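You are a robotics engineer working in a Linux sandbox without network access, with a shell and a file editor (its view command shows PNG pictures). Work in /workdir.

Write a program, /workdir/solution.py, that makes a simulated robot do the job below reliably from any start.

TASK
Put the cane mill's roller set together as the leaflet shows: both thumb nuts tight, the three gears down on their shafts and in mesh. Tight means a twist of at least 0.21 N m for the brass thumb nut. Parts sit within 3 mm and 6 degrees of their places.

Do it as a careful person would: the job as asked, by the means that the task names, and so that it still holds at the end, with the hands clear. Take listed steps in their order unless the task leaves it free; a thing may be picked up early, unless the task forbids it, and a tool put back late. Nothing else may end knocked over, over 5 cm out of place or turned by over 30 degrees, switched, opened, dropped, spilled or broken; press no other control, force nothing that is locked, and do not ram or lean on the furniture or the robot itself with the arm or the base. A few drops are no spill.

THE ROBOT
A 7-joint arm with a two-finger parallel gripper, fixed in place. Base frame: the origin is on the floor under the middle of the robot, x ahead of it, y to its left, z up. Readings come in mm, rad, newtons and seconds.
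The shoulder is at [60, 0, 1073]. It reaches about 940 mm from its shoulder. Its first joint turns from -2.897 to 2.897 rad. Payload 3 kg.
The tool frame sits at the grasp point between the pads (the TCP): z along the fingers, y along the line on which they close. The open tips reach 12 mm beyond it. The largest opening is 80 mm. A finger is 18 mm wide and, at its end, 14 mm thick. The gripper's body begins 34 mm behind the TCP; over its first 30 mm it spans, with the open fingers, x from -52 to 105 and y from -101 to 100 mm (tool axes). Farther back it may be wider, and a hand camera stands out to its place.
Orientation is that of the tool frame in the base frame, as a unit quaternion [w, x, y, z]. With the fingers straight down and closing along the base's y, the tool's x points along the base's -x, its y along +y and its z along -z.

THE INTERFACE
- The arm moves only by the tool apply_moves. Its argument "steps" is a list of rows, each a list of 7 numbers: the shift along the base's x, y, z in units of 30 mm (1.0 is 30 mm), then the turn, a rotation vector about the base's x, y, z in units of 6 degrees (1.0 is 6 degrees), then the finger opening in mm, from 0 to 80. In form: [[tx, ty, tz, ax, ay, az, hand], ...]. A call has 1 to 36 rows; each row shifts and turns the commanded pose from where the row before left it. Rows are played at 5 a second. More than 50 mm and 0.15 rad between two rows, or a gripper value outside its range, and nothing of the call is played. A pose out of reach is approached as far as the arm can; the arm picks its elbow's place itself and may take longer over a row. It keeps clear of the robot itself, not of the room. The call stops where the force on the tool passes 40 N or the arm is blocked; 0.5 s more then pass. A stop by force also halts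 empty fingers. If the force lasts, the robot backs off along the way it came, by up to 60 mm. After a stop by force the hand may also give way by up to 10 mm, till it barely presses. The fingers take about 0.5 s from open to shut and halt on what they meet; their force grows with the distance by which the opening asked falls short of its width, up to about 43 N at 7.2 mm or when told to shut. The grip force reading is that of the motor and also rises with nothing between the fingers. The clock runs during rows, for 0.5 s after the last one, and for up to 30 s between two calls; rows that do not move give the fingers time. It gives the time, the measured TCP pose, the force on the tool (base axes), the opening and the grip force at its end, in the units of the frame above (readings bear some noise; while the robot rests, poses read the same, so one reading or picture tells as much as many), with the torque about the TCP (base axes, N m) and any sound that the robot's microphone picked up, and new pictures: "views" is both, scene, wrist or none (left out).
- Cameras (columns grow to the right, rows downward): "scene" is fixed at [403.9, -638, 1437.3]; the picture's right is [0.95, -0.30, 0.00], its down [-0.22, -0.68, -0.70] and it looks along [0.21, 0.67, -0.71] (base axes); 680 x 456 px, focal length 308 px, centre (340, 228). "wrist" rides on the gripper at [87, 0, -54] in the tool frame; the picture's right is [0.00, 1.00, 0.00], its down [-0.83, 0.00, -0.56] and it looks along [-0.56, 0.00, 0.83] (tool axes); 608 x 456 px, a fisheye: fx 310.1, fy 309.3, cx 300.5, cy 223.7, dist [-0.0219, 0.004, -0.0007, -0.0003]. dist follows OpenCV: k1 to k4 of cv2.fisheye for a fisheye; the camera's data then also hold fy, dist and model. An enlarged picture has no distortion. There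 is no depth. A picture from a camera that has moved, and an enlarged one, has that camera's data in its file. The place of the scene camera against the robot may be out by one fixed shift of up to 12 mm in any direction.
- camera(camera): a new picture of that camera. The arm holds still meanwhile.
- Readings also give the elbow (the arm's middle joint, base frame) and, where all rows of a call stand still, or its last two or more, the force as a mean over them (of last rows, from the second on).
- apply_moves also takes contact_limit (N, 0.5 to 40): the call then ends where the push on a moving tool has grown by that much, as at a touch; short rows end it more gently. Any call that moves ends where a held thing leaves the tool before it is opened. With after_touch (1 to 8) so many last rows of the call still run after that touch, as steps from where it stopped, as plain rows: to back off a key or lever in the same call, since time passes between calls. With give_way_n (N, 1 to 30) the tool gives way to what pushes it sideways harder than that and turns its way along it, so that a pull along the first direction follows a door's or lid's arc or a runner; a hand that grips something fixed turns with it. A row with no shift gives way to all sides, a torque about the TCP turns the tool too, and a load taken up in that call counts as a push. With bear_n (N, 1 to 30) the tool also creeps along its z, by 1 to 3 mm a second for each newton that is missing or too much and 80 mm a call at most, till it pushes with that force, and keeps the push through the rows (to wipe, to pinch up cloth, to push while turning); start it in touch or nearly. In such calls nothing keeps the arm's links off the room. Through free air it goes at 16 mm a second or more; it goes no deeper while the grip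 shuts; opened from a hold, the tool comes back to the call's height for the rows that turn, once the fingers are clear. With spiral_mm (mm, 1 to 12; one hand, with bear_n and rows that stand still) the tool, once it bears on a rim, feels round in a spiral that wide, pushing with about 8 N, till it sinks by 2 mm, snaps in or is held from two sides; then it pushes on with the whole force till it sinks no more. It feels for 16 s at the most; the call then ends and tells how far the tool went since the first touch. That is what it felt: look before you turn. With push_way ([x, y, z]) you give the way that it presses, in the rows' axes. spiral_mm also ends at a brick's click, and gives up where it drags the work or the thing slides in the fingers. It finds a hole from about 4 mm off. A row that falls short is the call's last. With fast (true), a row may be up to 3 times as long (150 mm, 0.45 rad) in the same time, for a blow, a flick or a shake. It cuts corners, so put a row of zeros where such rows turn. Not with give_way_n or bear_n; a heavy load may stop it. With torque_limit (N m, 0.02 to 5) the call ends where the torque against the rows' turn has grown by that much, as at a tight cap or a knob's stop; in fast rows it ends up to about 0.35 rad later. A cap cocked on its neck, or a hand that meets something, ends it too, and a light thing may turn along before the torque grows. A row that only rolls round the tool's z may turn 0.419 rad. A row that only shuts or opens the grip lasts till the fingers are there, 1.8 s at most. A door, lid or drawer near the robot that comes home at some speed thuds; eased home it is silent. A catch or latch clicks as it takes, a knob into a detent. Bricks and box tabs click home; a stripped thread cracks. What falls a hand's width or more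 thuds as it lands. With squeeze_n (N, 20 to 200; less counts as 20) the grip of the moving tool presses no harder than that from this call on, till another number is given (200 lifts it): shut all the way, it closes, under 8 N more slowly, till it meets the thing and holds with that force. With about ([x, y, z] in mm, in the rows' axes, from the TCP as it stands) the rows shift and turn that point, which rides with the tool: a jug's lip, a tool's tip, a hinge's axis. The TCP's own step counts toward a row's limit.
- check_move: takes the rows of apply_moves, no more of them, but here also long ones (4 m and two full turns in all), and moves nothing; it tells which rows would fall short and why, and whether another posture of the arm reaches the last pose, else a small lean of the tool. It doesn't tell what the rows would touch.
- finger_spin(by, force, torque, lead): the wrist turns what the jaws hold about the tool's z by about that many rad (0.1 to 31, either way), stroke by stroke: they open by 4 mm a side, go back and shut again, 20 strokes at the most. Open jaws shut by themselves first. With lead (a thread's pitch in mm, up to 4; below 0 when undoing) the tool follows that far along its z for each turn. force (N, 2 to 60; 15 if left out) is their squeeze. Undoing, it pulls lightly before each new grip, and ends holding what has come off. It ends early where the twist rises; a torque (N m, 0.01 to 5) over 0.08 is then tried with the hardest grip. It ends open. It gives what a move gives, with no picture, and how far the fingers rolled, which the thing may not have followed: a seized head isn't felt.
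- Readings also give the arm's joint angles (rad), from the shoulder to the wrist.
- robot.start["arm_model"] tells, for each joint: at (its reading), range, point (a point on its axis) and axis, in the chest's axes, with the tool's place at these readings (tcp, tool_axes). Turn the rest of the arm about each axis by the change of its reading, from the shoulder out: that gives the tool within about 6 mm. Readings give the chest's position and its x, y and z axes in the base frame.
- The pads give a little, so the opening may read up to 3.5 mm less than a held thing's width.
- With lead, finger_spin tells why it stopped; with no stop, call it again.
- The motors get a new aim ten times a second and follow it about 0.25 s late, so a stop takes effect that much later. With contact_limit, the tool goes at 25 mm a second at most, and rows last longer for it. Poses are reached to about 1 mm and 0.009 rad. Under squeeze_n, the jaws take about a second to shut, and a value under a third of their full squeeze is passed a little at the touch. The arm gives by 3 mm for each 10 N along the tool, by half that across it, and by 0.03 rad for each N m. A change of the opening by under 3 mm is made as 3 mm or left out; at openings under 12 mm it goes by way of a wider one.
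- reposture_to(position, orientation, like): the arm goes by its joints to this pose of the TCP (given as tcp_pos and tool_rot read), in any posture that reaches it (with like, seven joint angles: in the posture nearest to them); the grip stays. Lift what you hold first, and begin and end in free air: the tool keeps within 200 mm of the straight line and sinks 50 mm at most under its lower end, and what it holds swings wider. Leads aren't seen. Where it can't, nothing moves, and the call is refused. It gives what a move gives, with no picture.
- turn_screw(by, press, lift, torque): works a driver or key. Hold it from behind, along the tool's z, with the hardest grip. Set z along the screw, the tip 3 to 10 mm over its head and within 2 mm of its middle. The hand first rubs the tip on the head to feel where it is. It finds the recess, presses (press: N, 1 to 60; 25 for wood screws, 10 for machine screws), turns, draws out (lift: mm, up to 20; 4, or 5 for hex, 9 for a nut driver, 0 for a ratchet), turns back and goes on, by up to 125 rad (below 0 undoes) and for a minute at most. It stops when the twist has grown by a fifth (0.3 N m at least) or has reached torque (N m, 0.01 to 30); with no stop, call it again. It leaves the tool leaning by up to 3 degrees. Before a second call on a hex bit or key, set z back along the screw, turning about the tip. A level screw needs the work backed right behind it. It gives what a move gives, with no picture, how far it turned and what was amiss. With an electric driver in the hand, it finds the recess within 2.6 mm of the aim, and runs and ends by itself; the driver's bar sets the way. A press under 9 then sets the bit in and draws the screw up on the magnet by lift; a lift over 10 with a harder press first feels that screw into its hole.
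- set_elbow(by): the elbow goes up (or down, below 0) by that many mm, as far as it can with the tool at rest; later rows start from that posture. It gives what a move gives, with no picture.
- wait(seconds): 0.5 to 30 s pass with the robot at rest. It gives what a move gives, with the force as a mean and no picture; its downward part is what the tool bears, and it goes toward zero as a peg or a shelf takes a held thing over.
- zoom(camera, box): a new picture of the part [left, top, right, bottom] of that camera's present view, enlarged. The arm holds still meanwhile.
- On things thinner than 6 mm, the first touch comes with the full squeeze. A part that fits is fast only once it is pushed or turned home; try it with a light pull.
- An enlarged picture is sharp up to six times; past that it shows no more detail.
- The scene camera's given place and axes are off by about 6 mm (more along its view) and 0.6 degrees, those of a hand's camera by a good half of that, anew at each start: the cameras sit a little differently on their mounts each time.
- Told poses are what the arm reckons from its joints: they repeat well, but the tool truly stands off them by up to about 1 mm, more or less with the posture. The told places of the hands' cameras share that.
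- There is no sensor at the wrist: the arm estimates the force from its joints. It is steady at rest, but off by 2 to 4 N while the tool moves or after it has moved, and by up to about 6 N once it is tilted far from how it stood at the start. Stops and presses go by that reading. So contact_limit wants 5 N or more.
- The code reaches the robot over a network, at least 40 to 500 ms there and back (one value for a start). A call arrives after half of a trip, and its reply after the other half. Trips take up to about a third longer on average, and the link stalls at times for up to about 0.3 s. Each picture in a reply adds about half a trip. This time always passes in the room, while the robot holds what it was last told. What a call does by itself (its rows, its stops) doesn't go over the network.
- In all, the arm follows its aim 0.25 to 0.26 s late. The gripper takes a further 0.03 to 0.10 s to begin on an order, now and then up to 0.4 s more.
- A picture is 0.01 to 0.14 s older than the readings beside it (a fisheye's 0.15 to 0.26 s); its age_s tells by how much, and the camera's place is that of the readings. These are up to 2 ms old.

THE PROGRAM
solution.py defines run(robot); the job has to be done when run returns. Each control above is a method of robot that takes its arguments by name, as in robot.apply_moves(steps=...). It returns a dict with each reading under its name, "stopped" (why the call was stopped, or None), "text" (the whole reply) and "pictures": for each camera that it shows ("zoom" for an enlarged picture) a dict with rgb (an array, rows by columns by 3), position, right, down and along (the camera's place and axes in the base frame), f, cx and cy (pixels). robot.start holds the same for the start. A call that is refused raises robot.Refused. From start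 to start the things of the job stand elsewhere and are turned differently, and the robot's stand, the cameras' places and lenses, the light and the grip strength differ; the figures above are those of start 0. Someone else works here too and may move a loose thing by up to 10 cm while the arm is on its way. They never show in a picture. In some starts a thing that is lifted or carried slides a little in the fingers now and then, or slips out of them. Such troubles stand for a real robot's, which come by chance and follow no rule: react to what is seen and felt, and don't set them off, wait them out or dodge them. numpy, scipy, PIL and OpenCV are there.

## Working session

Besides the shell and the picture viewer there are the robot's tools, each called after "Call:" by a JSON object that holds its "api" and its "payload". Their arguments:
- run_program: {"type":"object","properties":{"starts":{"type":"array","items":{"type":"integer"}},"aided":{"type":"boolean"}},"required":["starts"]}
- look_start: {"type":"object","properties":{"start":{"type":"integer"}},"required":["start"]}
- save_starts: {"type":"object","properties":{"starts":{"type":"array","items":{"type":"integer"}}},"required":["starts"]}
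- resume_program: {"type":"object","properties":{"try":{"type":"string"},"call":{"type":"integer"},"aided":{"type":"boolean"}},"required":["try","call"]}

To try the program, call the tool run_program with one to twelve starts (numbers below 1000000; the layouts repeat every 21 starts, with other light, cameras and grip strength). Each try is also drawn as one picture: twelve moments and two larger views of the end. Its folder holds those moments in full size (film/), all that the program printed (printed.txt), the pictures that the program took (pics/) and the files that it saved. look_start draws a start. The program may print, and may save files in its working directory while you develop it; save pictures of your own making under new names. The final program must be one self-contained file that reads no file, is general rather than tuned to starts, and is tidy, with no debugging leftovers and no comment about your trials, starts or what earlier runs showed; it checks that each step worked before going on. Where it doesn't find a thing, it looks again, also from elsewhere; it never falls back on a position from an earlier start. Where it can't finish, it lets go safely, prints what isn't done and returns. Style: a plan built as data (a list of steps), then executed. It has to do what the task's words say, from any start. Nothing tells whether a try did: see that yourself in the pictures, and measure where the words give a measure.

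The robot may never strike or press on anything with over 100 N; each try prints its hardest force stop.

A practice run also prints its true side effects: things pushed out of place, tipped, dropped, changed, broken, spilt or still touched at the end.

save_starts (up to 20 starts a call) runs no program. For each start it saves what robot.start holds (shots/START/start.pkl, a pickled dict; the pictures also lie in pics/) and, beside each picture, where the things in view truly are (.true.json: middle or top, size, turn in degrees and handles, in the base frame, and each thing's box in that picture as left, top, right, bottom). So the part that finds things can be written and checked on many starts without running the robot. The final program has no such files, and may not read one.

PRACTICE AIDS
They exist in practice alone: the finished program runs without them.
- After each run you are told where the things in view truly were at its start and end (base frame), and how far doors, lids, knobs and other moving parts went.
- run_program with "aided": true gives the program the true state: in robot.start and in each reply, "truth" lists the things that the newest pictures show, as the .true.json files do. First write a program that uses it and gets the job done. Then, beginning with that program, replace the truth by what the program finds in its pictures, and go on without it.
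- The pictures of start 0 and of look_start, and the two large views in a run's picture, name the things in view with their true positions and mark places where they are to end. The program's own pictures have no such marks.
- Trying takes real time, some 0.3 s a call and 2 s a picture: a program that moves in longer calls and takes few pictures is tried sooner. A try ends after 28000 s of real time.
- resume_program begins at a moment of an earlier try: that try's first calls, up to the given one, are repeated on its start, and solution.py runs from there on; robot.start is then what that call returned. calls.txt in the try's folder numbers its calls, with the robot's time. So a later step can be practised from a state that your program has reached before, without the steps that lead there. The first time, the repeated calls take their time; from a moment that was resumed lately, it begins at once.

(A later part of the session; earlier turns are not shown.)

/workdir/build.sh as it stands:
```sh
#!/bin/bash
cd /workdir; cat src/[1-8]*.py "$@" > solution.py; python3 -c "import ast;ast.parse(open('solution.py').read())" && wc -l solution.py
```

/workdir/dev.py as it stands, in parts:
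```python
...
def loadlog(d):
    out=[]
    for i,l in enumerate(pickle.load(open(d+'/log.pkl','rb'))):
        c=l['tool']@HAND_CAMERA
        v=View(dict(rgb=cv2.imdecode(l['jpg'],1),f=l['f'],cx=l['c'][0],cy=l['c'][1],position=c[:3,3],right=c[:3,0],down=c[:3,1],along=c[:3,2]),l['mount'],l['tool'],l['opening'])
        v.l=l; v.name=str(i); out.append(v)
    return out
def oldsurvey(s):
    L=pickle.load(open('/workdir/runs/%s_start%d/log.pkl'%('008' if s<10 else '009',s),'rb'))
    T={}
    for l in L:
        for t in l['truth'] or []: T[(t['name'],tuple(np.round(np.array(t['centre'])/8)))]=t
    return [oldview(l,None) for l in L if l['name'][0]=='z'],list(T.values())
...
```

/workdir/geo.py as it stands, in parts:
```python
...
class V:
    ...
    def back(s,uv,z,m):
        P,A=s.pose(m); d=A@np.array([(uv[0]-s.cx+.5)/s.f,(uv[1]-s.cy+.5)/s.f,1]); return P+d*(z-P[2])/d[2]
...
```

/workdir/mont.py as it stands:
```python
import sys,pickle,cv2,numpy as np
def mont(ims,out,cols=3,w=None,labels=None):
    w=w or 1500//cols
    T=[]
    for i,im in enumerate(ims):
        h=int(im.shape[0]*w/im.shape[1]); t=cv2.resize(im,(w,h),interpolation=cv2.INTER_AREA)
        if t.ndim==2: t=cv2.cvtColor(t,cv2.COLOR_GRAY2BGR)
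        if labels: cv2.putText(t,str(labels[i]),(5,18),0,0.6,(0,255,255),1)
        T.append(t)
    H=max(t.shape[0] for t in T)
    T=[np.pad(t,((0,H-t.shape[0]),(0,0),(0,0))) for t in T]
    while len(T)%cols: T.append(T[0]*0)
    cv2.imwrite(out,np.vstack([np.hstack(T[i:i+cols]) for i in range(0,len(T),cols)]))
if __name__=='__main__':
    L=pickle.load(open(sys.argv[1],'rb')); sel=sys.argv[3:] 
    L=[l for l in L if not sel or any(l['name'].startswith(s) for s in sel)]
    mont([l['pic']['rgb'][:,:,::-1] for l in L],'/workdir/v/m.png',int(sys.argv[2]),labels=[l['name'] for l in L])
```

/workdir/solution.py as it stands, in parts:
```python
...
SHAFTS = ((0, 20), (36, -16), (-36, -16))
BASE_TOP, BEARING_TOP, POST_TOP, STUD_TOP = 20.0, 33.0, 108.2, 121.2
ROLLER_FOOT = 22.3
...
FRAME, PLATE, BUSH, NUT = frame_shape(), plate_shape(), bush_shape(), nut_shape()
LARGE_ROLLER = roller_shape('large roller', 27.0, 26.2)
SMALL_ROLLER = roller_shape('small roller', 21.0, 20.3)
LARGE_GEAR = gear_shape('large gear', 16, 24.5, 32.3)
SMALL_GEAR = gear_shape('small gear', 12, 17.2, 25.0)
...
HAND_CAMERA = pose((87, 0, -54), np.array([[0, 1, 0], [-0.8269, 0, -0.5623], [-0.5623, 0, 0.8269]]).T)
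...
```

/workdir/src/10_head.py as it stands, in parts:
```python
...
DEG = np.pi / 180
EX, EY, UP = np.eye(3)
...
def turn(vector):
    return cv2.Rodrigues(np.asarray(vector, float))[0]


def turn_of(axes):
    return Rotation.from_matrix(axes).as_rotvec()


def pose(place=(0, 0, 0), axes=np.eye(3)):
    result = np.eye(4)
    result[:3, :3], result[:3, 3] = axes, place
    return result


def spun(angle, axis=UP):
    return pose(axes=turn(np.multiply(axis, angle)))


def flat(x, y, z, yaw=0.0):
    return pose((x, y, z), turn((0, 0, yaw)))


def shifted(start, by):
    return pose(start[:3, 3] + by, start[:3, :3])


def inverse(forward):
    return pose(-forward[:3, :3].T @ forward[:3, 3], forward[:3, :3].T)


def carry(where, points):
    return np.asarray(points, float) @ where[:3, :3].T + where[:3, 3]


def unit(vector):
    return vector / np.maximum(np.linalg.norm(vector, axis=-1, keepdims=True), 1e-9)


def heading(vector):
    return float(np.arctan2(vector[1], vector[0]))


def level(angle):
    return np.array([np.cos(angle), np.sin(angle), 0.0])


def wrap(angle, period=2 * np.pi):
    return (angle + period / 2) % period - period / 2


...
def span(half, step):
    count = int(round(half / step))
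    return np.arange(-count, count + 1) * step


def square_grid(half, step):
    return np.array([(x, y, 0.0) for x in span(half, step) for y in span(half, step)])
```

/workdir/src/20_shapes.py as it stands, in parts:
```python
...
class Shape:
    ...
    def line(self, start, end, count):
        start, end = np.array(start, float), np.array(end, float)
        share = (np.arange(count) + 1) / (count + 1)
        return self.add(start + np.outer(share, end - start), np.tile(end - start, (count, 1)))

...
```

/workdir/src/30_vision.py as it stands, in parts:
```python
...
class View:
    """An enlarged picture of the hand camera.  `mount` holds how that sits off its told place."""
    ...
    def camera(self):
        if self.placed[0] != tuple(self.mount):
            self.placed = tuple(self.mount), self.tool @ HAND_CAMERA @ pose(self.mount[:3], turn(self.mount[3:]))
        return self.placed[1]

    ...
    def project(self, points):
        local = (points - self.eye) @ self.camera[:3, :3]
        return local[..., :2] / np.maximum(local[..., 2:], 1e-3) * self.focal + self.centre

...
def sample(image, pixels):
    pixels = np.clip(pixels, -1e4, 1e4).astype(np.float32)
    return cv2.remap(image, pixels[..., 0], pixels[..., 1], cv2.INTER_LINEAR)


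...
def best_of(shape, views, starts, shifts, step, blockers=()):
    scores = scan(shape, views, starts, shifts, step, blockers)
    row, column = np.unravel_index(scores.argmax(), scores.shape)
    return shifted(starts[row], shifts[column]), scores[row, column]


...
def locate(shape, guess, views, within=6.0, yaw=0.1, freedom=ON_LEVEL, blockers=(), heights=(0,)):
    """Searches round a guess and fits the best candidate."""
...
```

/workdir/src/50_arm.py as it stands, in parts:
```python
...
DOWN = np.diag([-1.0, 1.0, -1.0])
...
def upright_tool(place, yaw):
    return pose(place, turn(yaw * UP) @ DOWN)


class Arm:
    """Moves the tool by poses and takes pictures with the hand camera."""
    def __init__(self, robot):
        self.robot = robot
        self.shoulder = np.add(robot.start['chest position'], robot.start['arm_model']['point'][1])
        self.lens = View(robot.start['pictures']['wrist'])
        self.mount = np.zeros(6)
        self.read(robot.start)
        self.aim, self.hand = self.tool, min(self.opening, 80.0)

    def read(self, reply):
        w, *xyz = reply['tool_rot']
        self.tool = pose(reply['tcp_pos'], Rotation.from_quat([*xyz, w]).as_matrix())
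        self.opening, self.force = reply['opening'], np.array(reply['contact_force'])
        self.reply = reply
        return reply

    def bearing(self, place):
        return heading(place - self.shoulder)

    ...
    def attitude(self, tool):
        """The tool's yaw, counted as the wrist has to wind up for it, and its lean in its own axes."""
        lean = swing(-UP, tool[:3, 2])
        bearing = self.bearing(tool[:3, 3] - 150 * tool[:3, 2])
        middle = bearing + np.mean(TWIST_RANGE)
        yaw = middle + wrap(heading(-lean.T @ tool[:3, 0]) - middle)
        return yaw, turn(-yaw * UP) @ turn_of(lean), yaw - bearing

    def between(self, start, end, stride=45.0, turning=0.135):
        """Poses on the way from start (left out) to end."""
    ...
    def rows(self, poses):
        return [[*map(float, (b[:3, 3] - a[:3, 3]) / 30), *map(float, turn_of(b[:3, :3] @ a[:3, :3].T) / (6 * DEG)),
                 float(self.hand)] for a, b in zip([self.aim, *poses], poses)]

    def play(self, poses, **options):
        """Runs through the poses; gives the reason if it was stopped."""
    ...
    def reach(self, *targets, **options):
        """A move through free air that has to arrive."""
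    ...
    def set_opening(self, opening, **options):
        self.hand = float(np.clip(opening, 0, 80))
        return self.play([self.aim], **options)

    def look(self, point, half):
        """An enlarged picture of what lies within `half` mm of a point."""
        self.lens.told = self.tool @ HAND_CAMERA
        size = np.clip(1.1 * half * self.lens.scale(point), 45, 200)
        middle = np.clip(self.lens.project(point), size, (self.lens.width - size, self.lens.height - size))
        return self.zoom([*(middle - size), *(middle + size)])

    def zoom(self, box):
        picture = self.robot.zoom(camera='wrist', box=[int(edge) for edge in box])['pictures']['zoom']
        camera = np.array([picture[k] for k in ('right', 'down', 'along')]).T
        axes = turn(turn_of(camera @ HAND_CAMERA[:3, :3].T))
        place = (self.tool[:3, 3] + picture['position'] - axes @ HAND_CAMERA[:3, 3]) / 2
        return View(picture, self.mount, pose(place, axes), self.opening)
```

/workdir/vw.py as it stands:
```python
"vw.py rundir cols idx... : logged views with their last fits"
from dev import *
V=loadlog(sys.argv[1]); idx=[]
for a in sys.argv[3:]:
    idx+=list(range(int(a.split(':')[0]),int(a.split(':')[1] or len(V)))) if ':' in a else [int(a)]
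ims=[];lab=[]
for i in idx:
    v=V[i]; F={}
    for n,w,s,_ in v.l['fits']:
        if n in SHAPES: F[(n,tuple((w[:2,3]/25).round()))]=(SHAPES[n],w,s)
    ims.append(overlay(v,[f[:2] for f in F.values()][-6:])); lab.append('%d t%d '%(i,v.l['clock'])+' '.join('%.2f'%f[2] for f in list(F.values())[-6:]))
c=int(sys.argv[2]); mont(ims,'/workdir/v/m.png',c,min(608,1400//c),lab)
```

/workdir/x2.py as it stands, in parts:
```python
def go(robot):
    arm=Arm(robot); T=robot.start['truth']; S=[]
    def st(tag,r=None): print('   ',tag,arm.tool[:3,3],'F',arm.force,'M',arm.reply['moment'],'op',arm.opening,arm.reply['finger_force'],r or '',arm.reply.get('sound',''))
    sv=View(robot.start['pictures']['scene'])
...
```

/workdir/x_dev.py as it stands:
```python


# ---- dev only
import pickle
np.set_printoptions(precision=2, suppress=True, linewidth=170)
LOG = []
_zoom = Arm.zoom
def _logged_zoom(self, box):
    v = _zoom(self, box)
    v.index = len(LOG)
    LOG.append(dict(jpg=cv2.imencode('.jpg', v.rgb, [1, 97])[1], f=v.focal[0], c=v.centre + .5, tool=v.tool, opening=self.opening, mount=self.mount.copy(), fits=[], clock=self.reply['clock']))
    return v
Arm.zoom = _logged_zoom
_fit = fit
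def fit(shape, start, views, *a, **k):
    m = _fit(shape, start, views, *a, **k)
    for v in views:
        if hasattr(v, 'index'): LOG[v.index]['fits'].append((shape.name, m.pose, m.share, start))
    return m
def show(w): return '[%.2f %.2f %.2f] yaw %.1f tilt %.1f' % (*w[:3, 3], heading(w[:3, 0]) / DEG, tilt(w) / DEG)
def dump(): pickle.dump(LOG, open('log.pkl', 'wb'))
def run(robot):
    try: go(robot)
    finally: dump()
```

View /workdir/v/m.png

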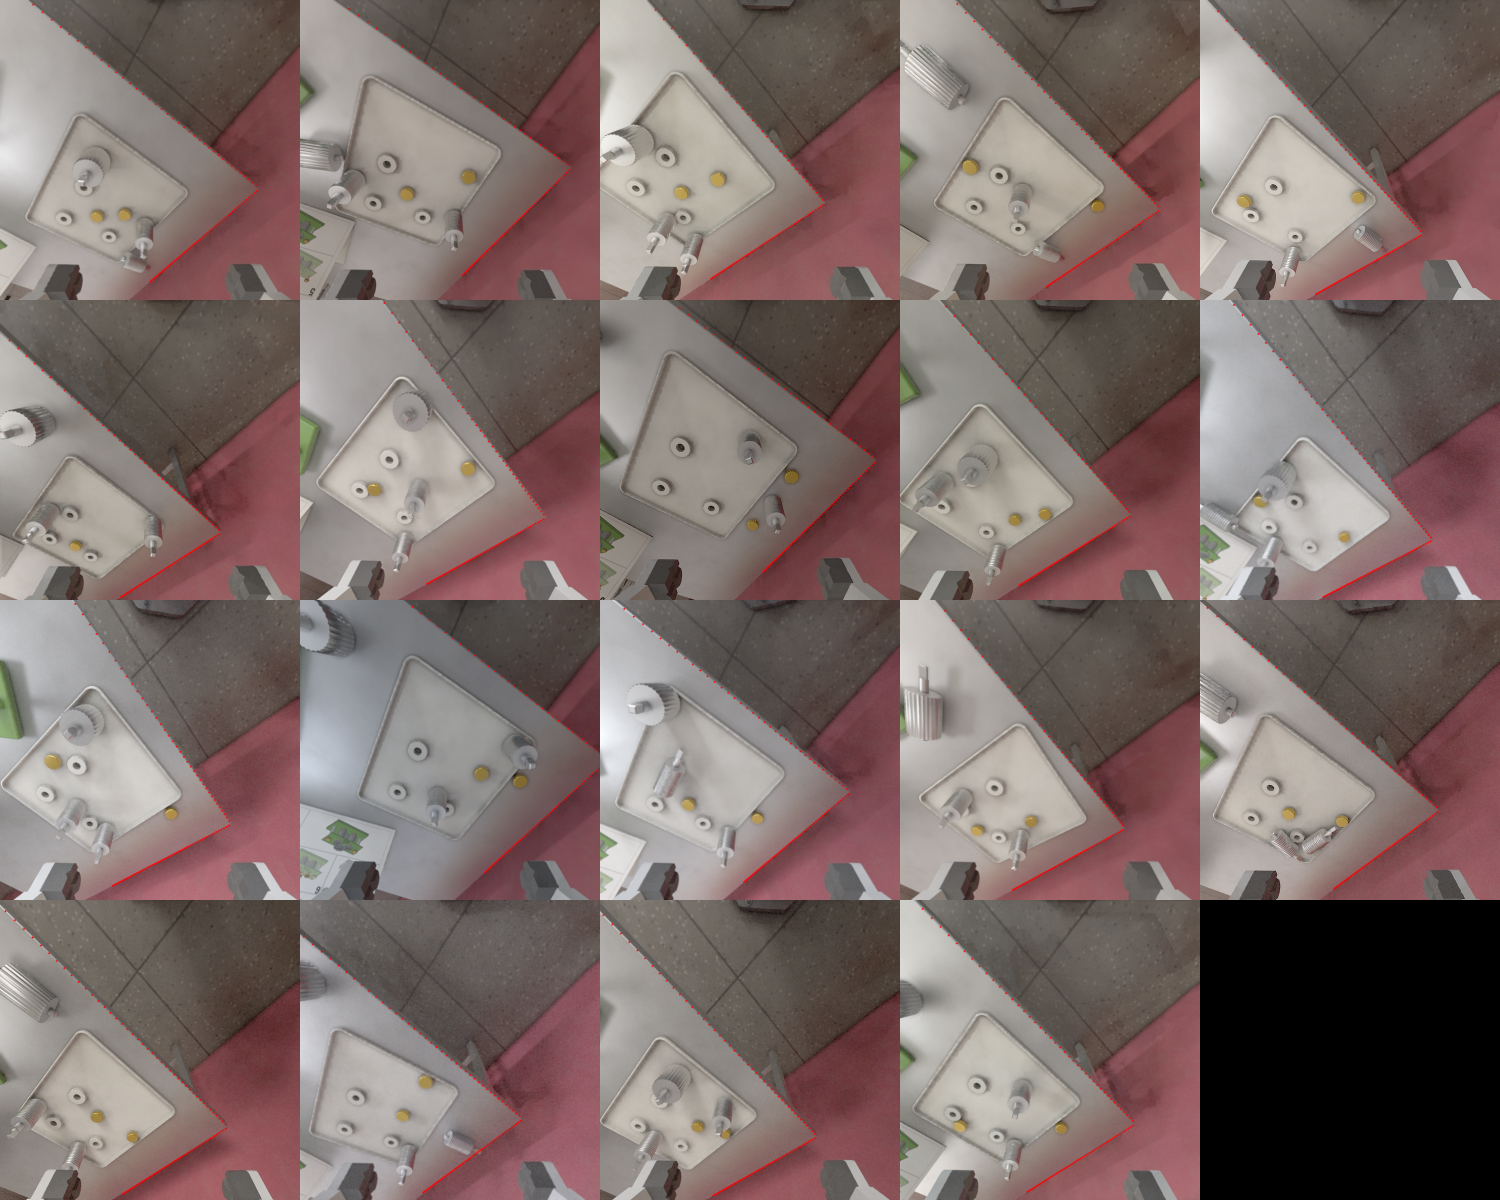

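```bash
cd /workdir && cat > t7.py <<'E'
from dev import *
ims=[]
for s in (0,1,4,7,11,17):
    V,T=oldsurvey(s); f=[t for t in T if 'frame' in t['name']][0]; F=flat(*f['centre'][:2],740); az=heading(F[:3,3]-(60,0,0))
    w,sc=best_of(CORNER,V,[flat(*(F[:3,3]+level(az+a)*-250+level(az+a+np.pi/2)*600),az+a-np.pi/2) for a in span(35*DEG,1.5*DEG)],square_grid(250,10),10); C=locate(CORNER,w,V,15,.03).pose
    v=max(V,key=lambda v:wrap(heading(v.eye-(60,0,0))-az))
    X,Y=np.meshgrid(np.arange(-250,250.),np.arange(-300,200.)); P=carry(C,np.dstack([X,Y,0*X])); P[...,2]=0
    im=(np.sqrt(sample(v.rgb,v.project(P))[:,:,::-1]/255.)*255).astype(np.uint8).copy()
    for x in range(-100,101,50): cv2.line(im,(250+x,0),(250+x,60),(0,255,255) if x else (0,0,255),1)
    cv2.line(im,(250,0),(250,500),(0,0,255),1); ims.append(im)
mont(ims,'v/m.png',3,500)
E
python3 t7.py
```

```text
(no output)
```

View /workdir/v/m.png

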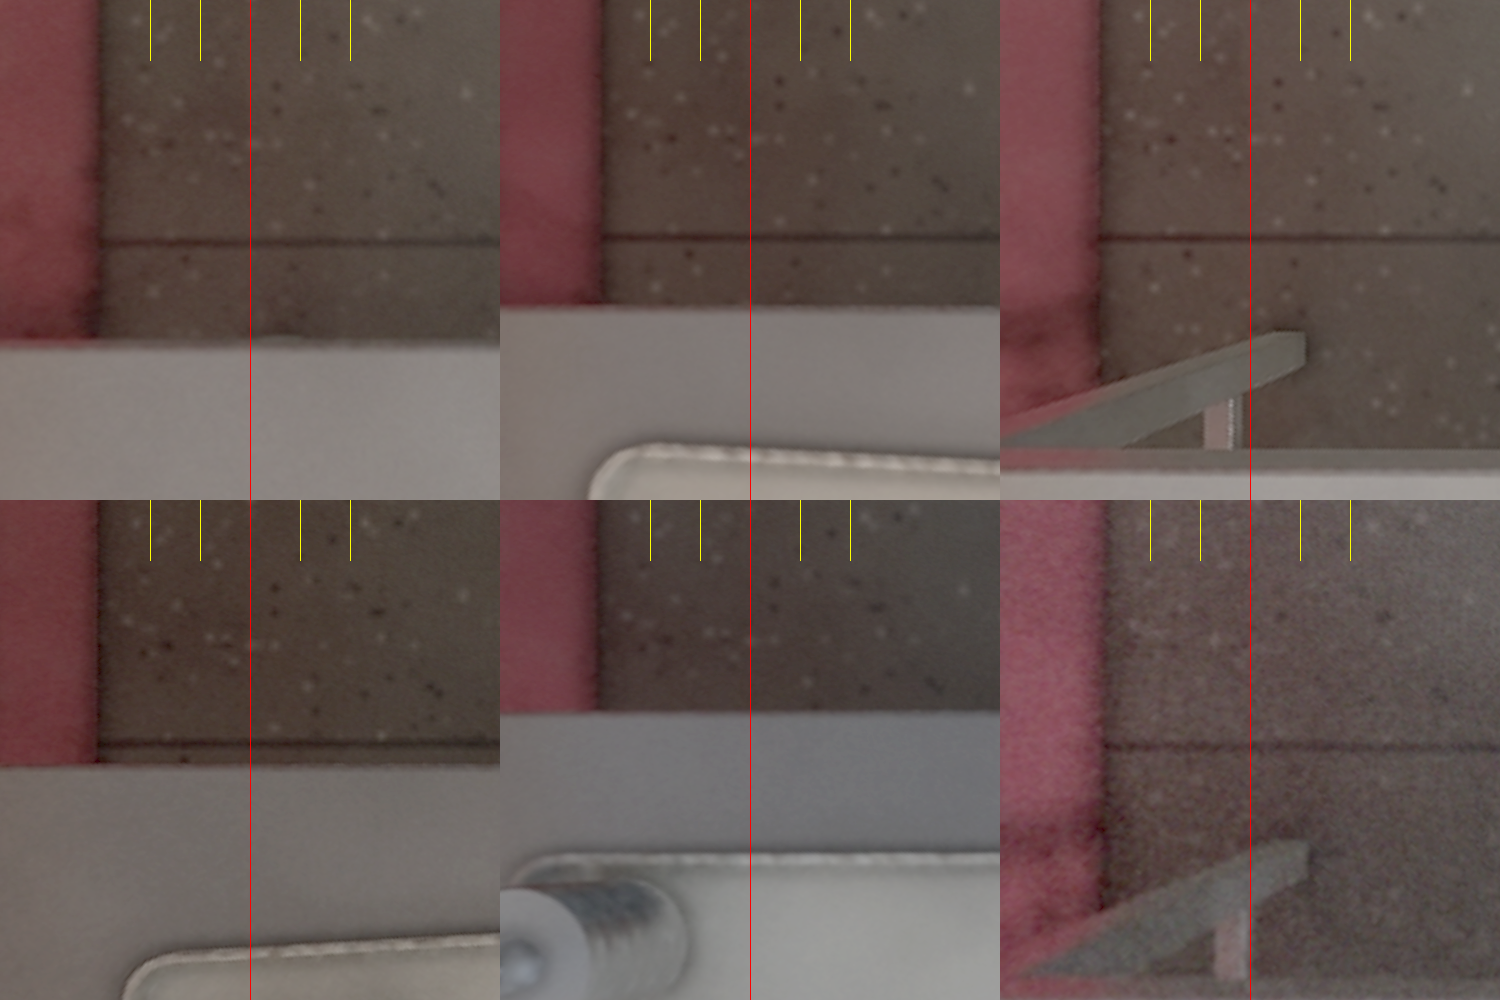

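```bash
cd /workdir
python3 - <<'E'
s=open('/workdir/dev.py').read()
s=s.replace("position=c[:3,3],right=c[:3,0],down=c[:3,1],along=c[:3,2])","position=c[:3,3])"); open('/workdir/dev.py','w').write(s)
E
cat > t8.py <<'E'
from dev import *
ims=[]
for d,i in (('010_start12',42),('010_start12',48),('012_start16',5)):
    v=loadlog('runs/'+d)[i]; op=v.l['opening']; print(op,v.focal)
    # rectify on plane x=9
    Y,Z=np.meshgrid(np.arange(-35,35,.05),np.arange(18,-14,-.05)); P=carry(v.tool,np.dstack([0*Y+9,Y,Z]))
    im=(np.sqrt(sample(v.rgb,v.project(P))[:,:,::-1]/255.)*255).astype(np.uint8).copy()
    for z in (12,0,-6): cv2.line(im,(600,int((18-z)*20)),(800,int((18-z)*20)),(0,0,255),1); cv2.line(im,(0,int((18-z)*20)),(200,int((18-z)*20)),(0,0,255),1)
    for s in(-1,1):
        for o in (0,14): x=int((35+s*(op/2+o))*20); cv2.line(im,(x,0),(x,160),(255,0,0),1)
    ims.append(im)
mont(ims,'v/m.png',1,1200)
E
python3 t8.py
```

```text
29.4 845.8
29.2 851.6
13.4 311.3
```

View /workdir/v/m.png

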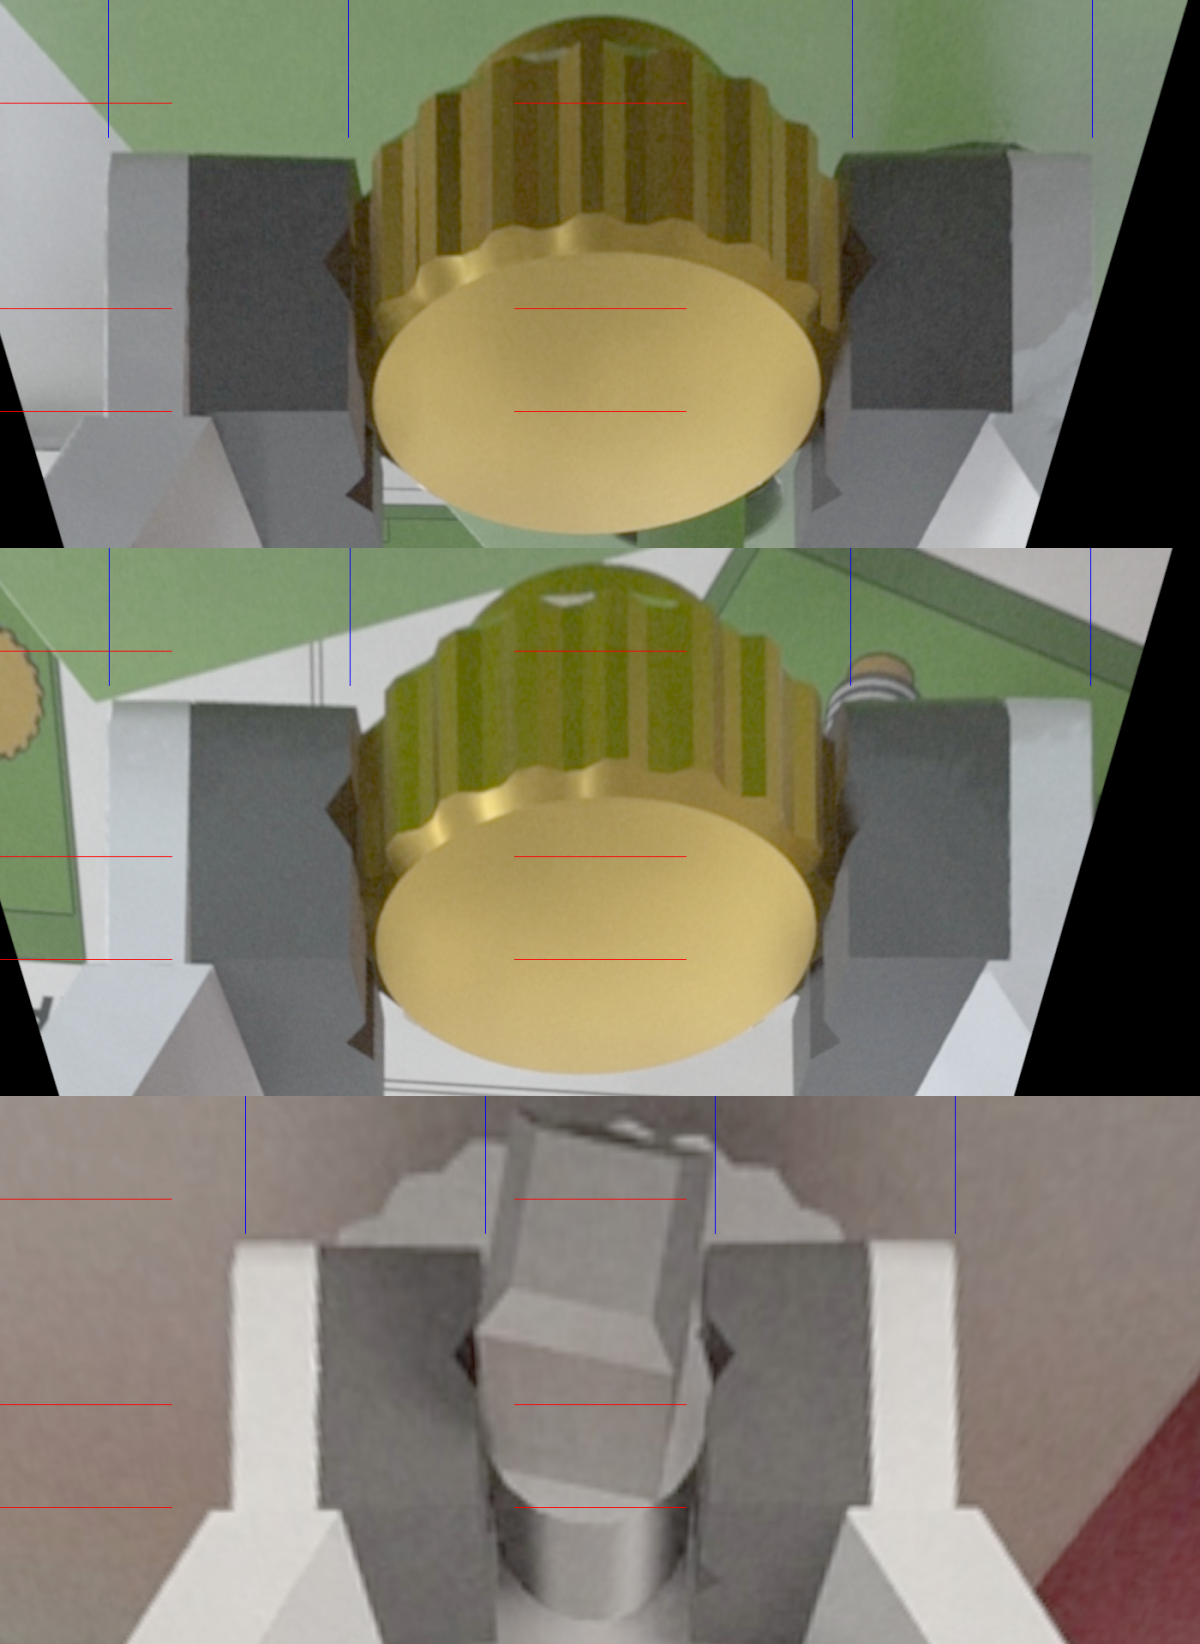

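```bash
cd /workdir && python3 - <<'E'
p='src/50_arm.py'; s=open(p).read()
s=s.replace('''        self.lens = View(robot.start['pictures']['wrist'])
''','''        self.lens = robot.start['pictures']['wrist']
''')
a=s.index('    def look(self'); b=s.index('    def zoom(self')
s=s[:a]+'''    def look(self, point, half):
        """An enlarged picture of what lies within `half` mm of a point."""
        lens = self.lens
        local = carry(inverse(self.tool @ HAND_CAMERA), point)
        angle = np.arctan2(np.linalg.norm(local[:2]), local[2])
        size = np.clip(1.1 * half * lens['f'] / np.linalg.norm(local), 45, 200)
        middle = unit(local[:2]) * angle * (1 + lens['dist'][0] * angle ** 2) * lens['f'] + (lens['cx'], lens['cy'])
        middle = np.clip(middle, size, np.array(lens['rgb'].shape[1::-1]) - size)
        return self.zoom([*(middle - size), *(middle + size)])

'''+s[b:]
open(p,'w').write(s)
E
cat >> x_dev.py <<'E'
def resumed(robot):
    if 'arm_model' not in robot.start or 'wrist' not in robot.start.get('pictures',{}):
        r=robot.camera(camera='wrist'); d=dict(robot.start); d.update(r); d.setdefault('arm_model',dict(point=[0,[60,0,0]])); d.setdefault('chest position',[0,0,1073]); robot.start=d
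E
cat > x3.py <<'E'
def go(robot):
    resumed(robot); arm=Arm(robot); arm.mount[:]=[-3.78,.24,-1.03,.03*DEG,.25*DEG,-.4*DEG]
    def st(tag,r=None): print('   ',tag,arm.tool[:3,3],'F',arm.force,'M',arm.reply['moment'],'op',arm.opening,arm.reply['finger_force'],(r or '')[:60],arm.reply.get('sound',''))
    def at(t,z): return pose((*t[:2,3],z),t[:3,:3])
    def travel(t,z,**k): arm.reach(at(arm.aim,max(z,arm.aim[2,3])),at(t,z),t,**k)
    az=arm.bearing(arm.tool[:3,3])
    for r,z,tw,pit in [(795,876,0,0),(800,876,0,0),(804,876,0,0),(808,876,0,0),(815,876,0,0),(860,770,180,20),(900,770,180,35),(920,770,180,45)]:
        t=pose((*(arm.shoulder+level(az)*r)[:2],z),turn(level(az-np.pi/2)*pit*DEG)@turn((az+tw*DEG)*UP)@DOWN)
        c=robot.check_move(steps=arm.rows(arm.between(arm.aim,t,100,.5))); zz=t[:3,2]; back=t[:3,3]-207*zz-arm.shoulder; W=back-88*unit(back-(back@zz)*zz)
        print(r,z,tw,pit,'d %.1f'%np.linalg.norm(W),{k:v for k,v in c.items() if k not in('truth','text')} if r==815 else '',c['text'][:330].replace('\n',' | '))
    P=flat(467.6,459,848.2,-111.5*DEG)
    def pick(shape,guess,height,width,yaw,mid,half):
        t=upright_tool(carry(guess,(0,0,height)),yaw); travel(shifted(t,UP*55),930,opening=width+14)
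        v=arm.look(carry(guess,(0,0,mid)),half); m=locate(shape,guess,[v],6,1); print(shape.name,'far',show(m.pose),round(m.share,2))
        t=upright_tool(carry(m.pose,(0,0,height)),yaw); arm.reach(shifted(t,UP*24))
        v2=arm.look(carry(guess,(0,0,mid)),half); m=fit(shape,m.pose,[v,v2]); print('   near',show(m.pose),round(m.share,2))
        t=upright_tool(carry(m.pose,(0,0,height)),yaw)
        st('down',arm.go(t,contact_limit=8)); st('shut',arm.set_opening(0,squeeze_n=200)); H=inverse(arm.tool)@m.pose
        arm.reach(shifted(arm.aim,UP*30),stride=15); return inhand(shape,H,mid,half)
    def inhand(shape,H,mid,half):
        v=arm.look(carry(arm.tool@H,(0,0,mid)),half); m=fit(shape,v.tool@H,[v],(3,.3,1,.01,.05,.05),2,axes=v.tool[:3,:3]); H2=inverse(v.tool)@m.pose
        print('   inhand',H2[:3,3],'was',H[:3,3],'rot',turn_of(H2[:3,:3]@H[:3,:3].T)/DEG,round(m.share,2)); return H2
    fy=heading(P[:3,0])+np.pi
    for g,s,yaw in zip([(593,248),(644,183),(745,164)],SHAFTS,(fy-np.pi/2,fy-45*DEG,fy+45*DEG)):
        g=flat(*g,744); H=pick(BUSH,g,19.5,32,arm.bearing(g[:3,3]),10,25)
        def tool(): p=carry(P,(*s,0)); t=upright_tool(p,yaw); return shifted(t,p-(t@H)[:3,3])
        travel(shifted(tool(),UP*45),940); v=arm.look(carry(P,(*s,6)),100); m=fit(PLATE,P,[v],(3,3,1,.005,.005,.02),2,[(BUSH,arm.tool@H)]); P=m.pose; print('   plate',show(P),m.share)
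        H=inhand(BUSH,H,10,25); arm.reach(shifted(tool(),UP*37)); st('insert',arm.go(shifted(tool(),-UP*4),contact_limit=8,stride=4)); print('   foot',(arm.tool@H)[:3,3]-carry(P,(*s,0)))
        if (arm.tool@H)[2,3]-P[2,3]>1.5:
            arm.look(carry(arm.tool@H,(0,0,6)),30); st('spiral',arm.play([arm.aim]*2,bear_n=20,spiral_mm=2)); print(arm.reply['text'][:300]); print('   foot',(arm.tool@H)[:3,3]-carry(P,(*s,0)))
        inhand(BUSH,H,10,25); st('open',arm.set_opening(40)); arm.reach(shifted(arm.aim,UP*45))
        v=arm.look(carry(P,(*s,15)),30); m=fit(BUSH,P@pose((*s,0)),[v],(.5,.5,5,.01,.01,.1),3); print('   placed',m.pose[:3,3]-carry(P,(*s,0)),round(m.share,2))
    big=None
    for shape,rs,g,s in zip([LARGE_GEAR,SMALL_GEAR,SMALL_GEAR],[LARGE_ROLLER,SMALL_ROLLER,SMALL_ROLLER],[(575,150),(513,213),(637,88)],SHAFTS):
        g=flat(*g,744); H=pick(shape,g,25.5,24,arm.bearing(g[:3,3]),15,40)
        p=carry(P,(*s,ROLLER_FOOT-POST_TOP)); b=arm.bearing(p); travel(upright_tool(p+UP*190,b),950)
        v=arm.look(p+UP*112,16); m=locate(rs,flat(*p),[v],2,1,blockers=[(PLATE,P),(BUSH,P@pose((*s,0))),(shape,arm.tool@H)]); print('   shaft',show(m.pose),m.pose[:3,3]-p,m.share,m.count)
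        goal=min([flat(*p[:2],P[2,3]+14,heading(m.pose[:3,0])+k*np.pi/2) for k in range(4)],key=lambda w:abs(arm.attitude(w@inverse(H))[2]))
        arm.reach(shifted(goal@inverse(H),UP*26)); H=inhand(shape,H,15,40); arm.reach(shifted(goal@inverse(H),UP*23))
        if big is not None:
            st('square',arm.go(shifted(goal@inverse(H),UP*13.5),contact_limit=8,stride=4)); print('   foot',(arm.tool@H)[:3,3]-goal[:3,3])
            line=heading(goal[:3,3]-big[:3,3]); want=line+np.pi+np.pi/12-wrap(heading(big[:3,0])-line,np.pi/8)*16/12
            d=wrap(want-heading(goal[:3,0]),np.pi/6); print('   mesh turn',d/DEG); goal=goal@spun(d); arm.reach(shifted(goal@inverse(H),UP*13.5)); st('turned'); arm.look(goal[:3,3]+UP*15,70)
        st('insert',arm.go(shifted(goal@inverse(H),-UP*4),contact_limit=8,stride=4)); print('   foot',(arm.tool@H)[:3,3]-goal[:3,3])
        inhand(shape,H,15,40); st('open',arm.set_opening(32)); arm.reach(shifted(arm.aim,UP*45))
        v=arm.look(goal[:3,3]+UP*12,70); m=fit(shape,goal,[v],(1,1,5,.01,.01,.1),3); print('   placed',show(m.pose),m.pose[:3,3]-goal[:3,3],round(m.share,2))
        if big is None: big=m.pose
    # how much twist does a nut bear?
    p=carry(P,(90,0,23)); t=upright_tool(p,arm.bearing(p)); travel(shifted(t,UP*60),940,opening=40); arm.look(p,80)
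E
./build.sh x_dev.py x3.py
```

```text
768 solution.py
```

Call:
{"api": "resume_program", "payload": {"try": "runs/010_start12", "call": 147, "aided": true}}

```text
start 12: the program crashed; ended at 562 s after 11 calls; force stops 0; side effects: none; picture: runs/013_start12/film.png
truly, at the start (base frame, mm): cane mill frame middle [468.0, 458.0, 800.0], turned -112.0 degrees; large mill roller middle [391.0, 277.0, 799.0], turned 126.0 degrees; brass bush middle [593.0, 248.0, 751.0], turned -176.0 degrees; large gear middle [575.0, 150.0, 755.0], turned -45.0 degrees; small mill roller middle [203.0, 708.0, 803.0], turned 111.0 degrees; brass bush middle [644.0, 183.0, 751.0], turned -60.0 degrees; small gear middle [513.0, 213.0, 755.0], turned -28.0 degrees; small mill roller middle [295.0, 758.0, 803.0], turned -138.0 degrees; brass bush middle [745.0, 164.0, 751.0], turned 169.0 degrees; small gear middle [637.0, 88.0, 755.0], turned -11.0 degrees; bearing plate middle [702.0, 338.0, 771.0], turned -61.0 degrees; brass thumb nut middle [279.0, 613.0, 753.0], turned 35.0 degrees; brass thumb nut middle [118.0, 773.0, 749.0], turned 152.0 degrees; gear tray middle [647.0, 223.0, 748.0], turned -45.0 degrees
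truly, at the end (base frame, mm): cane mill frame middle [467.0, 459.0, 800.0], turned -111.0 degrees; large mill roller middle [485.0, 451.0, 822.0], turned 159.0 degrees; brass bush middle [593.0, 248.0, 751.0], turned -176.0 degrees; large gear middle [575.0, 150.0, 755.0], turned -45.0 degrees; small mill roller middle [438.0, 431.0, 822.0], turned 69.0 degrees; brass bush middle [644.0, 183.0, 751.0], turned -60.0 degrees; small gear middle [513.0, 213.0, 755.0], turned -28.0 degrees; small mill roller middle [464.0, 498.0, 822.0], turned -112.0 degrees; brass bush middle [745.0, 164.0, 751.0], turned 169.0 degrees; small gear middle [637.0, 88.0, 755.0], turned -11.0 degrees; bearing plate middle [464.0, 460.0, 863.0], turned -111.0 degrees; brass thumb nut middle [434.0, 375.0, 863.0], turned -71.0 degrees; brass thumb nut middle [499.0, 543.0, 863.0], turned -18.0 degrees; gear tray middle [647.0, 223.0, 748.0], turned -45.0 degrees; leaflet middle [660.0, 666.0, 873.0], turned -46.0 degrees
795 876 0 0 d 707.1  every row is in reach
800 876 0 0 d 712.1  every row is in reach
804 876 0 0 d 716.1  every row is in reach
808 876 0 0 d 720.1  every row is in reach
815 876 0 0 d 727.1 {'stopped': None, 'would fall short': 'row 3 (row 3: the arm is stretched; short by 8.0 mm and 0.07 rad; no clear posture reaches the last pose from here; it does with the tool turned by [0.524, 0.052, 0.0] rad about the base axes)', 'pictures': {}} would fall short: row 3 (row 3: the arm is stretched; short by 8.0 mm and 0.07 rad; no clear posture reaches the last pose from here; it does with the tool turned by [0.524, 0.052, 0.0] rad about the base axes)
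860 770 180 20 d 719.9  every row is in reach
900 770 180 35 d 732.6  would fall short: row 4, 5, 6, 7, 8, 9, 10 (row 4: the arm is stretched; short by 17.0 mm and 0.297 rad; no clear posture reaches the last pose from here)
920 770 180 45 d 744.2  would fall short: row 3, 4, 5, 6, 7, 8, 9, 10 (row 3: the arm is stretched; short by 4.0 mm and 0.052 rad; no clear posture reaches the last pose from here)
Traceback (most recent call last):
  File "solution.py", line 715, in run
    try: go(robot)
         ~~^^^^^^^
  File "solution.py", line 744, in go
    g=flat(*g,744); H=pick(BUSH,g,19.5,32,arm.bearing(g[:3,3]),10,25)
                      ~~~~^^^^^^^^^^^^^^^^^^^^^^^^^^^^^^^^^^^^^^^^^^^
  File "solution.py", line 733, in pick
    v=arm.look(carry(guess,(0,0,mid)),half); m=locate(shape,guess,[v],6,1); print(shape.name,'far',show(m.pose),round(m.share,2))
  File "solution.py", line 685, in look
    return self.zoom([*(middle - size), *(middle + size)])
           ~~~~~~~~~^^^^^^^^^^^^^^^^^^^^^^^^^^^^^^^^^^^^^^
  File "solution.py", line 703, in _logged_zoom
    LOG.append(dict(jpg=cv2.imencode('.jpg', v.rgb, [1, 97])[1], f=v.focal[0], c=v.centre + .5, tool=v.tool, opening=self.opening, mount=self.mount.copy(), fits=[], clock=self.reply['clock']))
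                                                                   ~~~~~~~^^^
TypeError: 'float' object is not subscriptable
```

```bash
cd /workdir && sed -i 's/f=v.focal\[0\]/f=v.focal/' x_dev.py && python3 - <<'E'
s=open('x3.py').read(); a=s.index('    for r,z,tw,pit'); b=s.index('    P=flat(467')
open('x3.py','w').write(s[:a]+s[b:])
E
./build.sh x_dev.py x3.py
```

```text
764 solution.py
```

Call:
{"api": "resume_program", "payload": {"try": "runs/010_start12", "call": 147, "aided": true}}

```text
start 12: the program ran to its end; ended at 751 s after 128 calls; force stops 0; side effects: none; picture: runs/014_start12/film.png
truly, at the start (base frame, mm): cane mill frame middle [468.0, 458.0, 800.0], turned -112.0 degrees; large mill roller middle [391.0, 277.0, 799.0], turned 126.0 degrees; brass bush middle [593.0, 248.0, 751.0], turned -176.0 degrees; large gear middle [575.0, 150.0, 755.0], turned -45.0 degrees; small mill roller middle [203.0, 708.0, 803.0], turned 111.0 degrees; brass bush middle [644.0, 183.0, 751.0], turned -60.0 degrees; small gear middle [513.0, 213.0, 755.0], turned -28.0 degrees; small mill roller middle [295.0, 758.0, 803.0], turned -138.0 degrees; brass bush middle [745.0, 164.0, 751.0], turned 169.0 degrees; small gear middle [637.0, 88.0, 755.0], turned -11.0 degrees; bearing plate middle [702.0, 338.0, 771.0], turned -61.0 degrees; brass thumb nut middle [279.0, 613.0, 753.0], turned 35.0 degrees; brass thumb nut middle [118.0, 773.0, 749.0], turned 152.0 degrees; gear tray middle [647.0, 223.0, 748.0], turned -45.0 degrees
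truly, at the end (base frame, mm): cane mill frame middle [467.0, 459.0, 800.0], turned -111.0 degrees; large mill roller middle [485.0, 452.0, 822.0], turned 159.0 degrees; brass bush middle [485.0, 452.0, 856.0], turned 143.0 degrees; large gear middle [484.0, 452.0, 875.0], turned -21.0 degrees; small mill roller middle [438.0, 431.0, 822.0], turned 68.0 degrees; brass bush middle [438.0, 431.0, 856.0], turned -50.0 degrees; small gear middle [438.0, 431.0, 875.0], turned -23.0 degrees; small mill roller middle [464.0, 498.0, 822.0], turned -112.0 degrees; small gear middle [463.0, 498.0, 875.0], turned 67.0 degrees; bearing plate middle [464.0, 460.0, 863.0], turned -111.0 degrees; brass thumb nut middle [434.0, 375.0, 863.0], turned -71.0 degrees; brass thumb nut middle [498.0, 543.0, 863.0], turned -18.0 degrees; gear tray middle [647.0, 223.0, 748.0], turned -45.0 degrees; roller tray middle [238.0, 628.0, 748.0], turned -51.0 degrees; leaflet middle [660.0, 666.0, 873.0], turned -46.0 degrees
 889.8] F [-0.3 -0.6  0.8] M [-0.07, 0.01, -0.04] op 32.4 0.0  
   placed [484.46 451.68 863.75] yaw 69.6 tilt 0.1 [-0.29 -0.05  1.89] 0.9
small gear far [512.92 212.70 744.33] yaw -27.8 tilt 0.0 0.94
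   near [512.87 212.73 744.41] yaw -27.8 tilt 0.0 0.94
    down [513.3 213.3 770.5] F [ 0.1 -1.9  0.3] M [0.06, 0.09, 0.04] op 38.4 0.2  
    shut [513.3 212.8 770.4] F [-0.1 -1.   0.6] M [0.05, 0.07, -0.02] op 24.4 22.8  
   inhand [ 0.31 -0.05 26.04] was [ 0.45  0.02 25.99] rot [-0.02  0.33  0.53] 0.91
   shaft [438.12 431.72 762.09] yaw -22.0 tilt 0.0 [-0.12  0.68  0.1 ] 0.9803921568627451 51
   inhand [ 0.34 -0.07 26.02] was [ 0.31 -0.05 26.04] rot [ 0.02 -0.04 -0.02] 0.87
    square [438.8 431.1 901.9] F [-0.5 -1.8 -0.3] M [0.09, 0.0, 0.08] op 24.4 23.0  
   foot [ 0.49  0.15 14.02]
   mesh turn 0.32691628898670777
    turned [438.8 431.  901.5] F [-0.2 -2.1 -1.4] M [0.12, 0.01, 0.04] op 24.4 22.2  
    insert [438.6 431.4 889.9] F [-2.8 -1.3  0.5] M [0.02, -0.23, 0.12] op 24.4 22.7 stopped in row 5: the force on the tool changed by as much a 
   foot [0.29 0.45 2.02]
   inhand [ 0.3  -0.07 25.92] was [ 0.34 -0.07 26.02] rot [0.03 0.32 0.82] 0.89
    open [438.8 431.3 889.9] F [-2.4 -1.4  0.6] M [0.01, -0.24, 0.12] op 32.4 0.0  
   placed [437.92 431.10 864.66] yaw -22.4 tilt 0.2 [-0.32  0.06  2.8 ] 0.89
small gear far [637.23 88.13 744.28] yaw -10.7 tilt 0.0 0.93
   near [637.00 88.16 744.68] yaw -10.7 tilt 0.0 0.95
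    down [636.5  88.3 770.4] F [-0.1  0.7  1.3] M [-0.12, -0.01, -0.01] op 38.4 0.1  
    shut [636.5  88.  770.4] F [-0.2 -0.2  1.6] M [-0.13, -0.04, 0.0] op 24.4 23.0  
   inhand [-0.75  0.03 25.88] was [-0.42  0.09 25.72] rot [-0.03  0.14 -0.16] 0.93
   shaft [464.35 498.67 761.95] yaw -21.9 tilt 0.0 [0.29 0.43 0.03] 1.0 51
   inhand [-0.7   0.01 25.89] was [-0.75  0.03 25.88] rot [0.01 0.19 0.08] 0.94
    square [463.9 497.6 901.4] F [-1.5 -1.6  0.4] M [0.19, -0.15, 0.0] op 24.4 22.6  
   foot [-0.18  0.31 13.66]
   mesh turn -0.7170296256300717
    turned [463.3 497.1 901.3] F [ 0.3 -0.6 -0.9] M [0.11, -0.04, -0.03] op 24.4 23.2  
    insert [463.5 497.5 889.9] F [-0.5 -1.7  0.4] M [0.12, 0.04, 0.05] op 24.4 22.7 stopped in row 5: the force on the tool changed by as much a 
   foot [-0.42  0.2   2.16]
   inhand [-0.41  0.04 25.73] was [-0.7   0.01 25.89] rot [0.02 0.45 0.01] 0.97
    open [463.5 497.5 889.9] F [-0.6 -1.3  0.4] M [0.12, 0.04, 0.06] op 32.4 0.1  
   placed [463.11 498.58 863.88] yaw 67.4 tilt 0.2 [-0.95  0.33  2.02] 0.89
```

```bash
cd /workdir && head -52 runs/014_start12/printed.txt | cut -c1-190; python3 vw.py runs/014_start12 4 3 5 6 11 12 19 24 26 27 31 35 44
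```

```text
bush far [593.57 248.02 744.51] yaw 0.1 tilt 0.0 0.94
   near [592.92 247.71 745.55] yaw 0.1 tilt 0.0 0.94
    down [592.8 247.5 765.1] F [ 0.2 -2.1  1.1] M [0.25, -0.03, 0.1] op 44.9 0.0  
    shut [592.8 247.3 765.2] F [ 0.2 -2.4  1.1] M [0.26, -0.02, 0.12] op 30.6 22.7  
   inhand [ 0.12  0.13 19.53] was [-0.29  0.36 19.65] rot [-0.17  0.12  0.02] 0.95
   plate [466.39 458.55 848.07] yaw -111.3 tilt 0.1 0.6666666666666666
   inhand [-0.06  0.13 19.7 ] was [ 0.12  0.13 19.53] rot [ 0.07 -0.33  0.01] 0.95
    insert [484.9 450.8 884.3] F [-0.2  0.1 -0.8] M [-0.01, 0.03, -0.05] op 30.6 22.9 stopped in row 8: the force on the tool changed by as much a 
   foot [ 0.01 -0.45 16.54]
    spiral [485.6 451.9 869.7] F [-0.7 -3.2  7.7] M [0.03, -0.21, -0.17] op 30.4 22.9  
clock: 595.6
tcp_pos: [485.6, 451.9, 869.7]
tool_rot: [-0.002, 0.189, 0.982, -0.002]
contact_force: [-0.7, -3.2, 7.7]
mean force: [-2.29, -0.85, 8.39]
moment: [0.03, -0.21, -0.17]
opening: 30.4
finger_force: 22.9
joint angles: [0.75, 0.487, 0.066, 1.943, -0.045, 0.719, 1.225]
elbow: [217.9, 154.9, 1
   foot [0.58 0.64 1.94]
   inhand [ 0.53  0.02 19.77] was [-0.06  0.13 19.7 ] rot [-0.03 -0.45 -0.  ] 0.83
    open [485.7 451.7 869.6] F [-1.3 -1.   0.1] M [-0.03, -0.17, -0.14] op 40.2 0.2  
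   placed [0.08 0.29 1.13] 0.95
bush far [644.74 182.79 744.39] yaw 0.1 tilt 0.0 0.91
   near [644.38 182.75 744.87] yaw 0.2 tilt 0.0 0.96
    down [643.7 183.3 764. ] F [-1.1 -1.6  1.7] M [0.17, -0.08, 0.06] op 46.2 0.0  
    shut [643.8 183.3 764.2] F [-1.4 -1.5  1.6] M [0.17, -0.09, 0.04] op 30.6 23.3  
   inhand [-0.35 -0.45 19.01] was [-0.43 -0.67 19.33] rot [ 0.15 -1.22  0.07] 0.93
   plate [466.67 459.63 848.23] yaw -111.1 tilt 0.0 0.72
   inhand [ 0.01 -0.35 18.75] was [-0.35 -0.45 19.01] rot [ 0.04 -0.    0.02] 0.95
    insert [440.  432.7 900.2] F [-0.8 -1.4  0.1] M [0.2, -0.16, -0.14] op 30.6 23.4 stopped in row 4: the force on the tool changed by as much a 
   foot [ 1.38  0.48 33.22]
    spiral [440.7 432.9 869.4] F [-0.4 -0.8  0. ] M [0.0, -0.03, -0.04] op 30.6 23.4 stopped in row 2: it sank and bears again, or is held from t 
clock: 627.1
tcp_pos: [440.7, 432.9, 869.4]
tool_rot: [0.001, -0.203, 0.979, 0.007]
contact_force: [-0.4, -0.8, 0.0]
mean force: [-1.24, -2.6, 6.35]
moment: [0.0, -0.03, -0.04]
opening: 30.6
finger_force: 23.4
joint angles: [0.62, 0.386, 0.227, 2.133, -0.127, 0.625, 0.524]
elbow: [207.0, 127.0, 1335
   foot [2.05 1.02 2.42]
   inhand [ 0.02 -0.48 18.93] was [ 0.01 -0.35 18.75] rot [-0.15  0.56 -0.06] 0.5
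    open [442.8 431.6 870.1] F [ 2.6 -4.4  0.9] M [0.01, -0.12, -0.1] op 39.6 0.1  
   placed [-0.09 -0.48 -0.72] 0.83
bush far [745.89 163.62 744.60] yaw 0.1 tilt 0.0 0.95
   near [745.85 163.60 744.46] yaw 0.3 tilt 0.0 0.96
    down [745.7 163.5 766.5] F [-1.9 -0.6  2.3] M [0.09, -0.08, 0.07] op 45.5 0.0 stopped in row 1: the force on the tool changed by as much a 
    shut [745.8 163.4 766.7] F [-1.3 -0.6  1.1] M [0.1, -0.08, 0.08] op 30.8 23.3  
```

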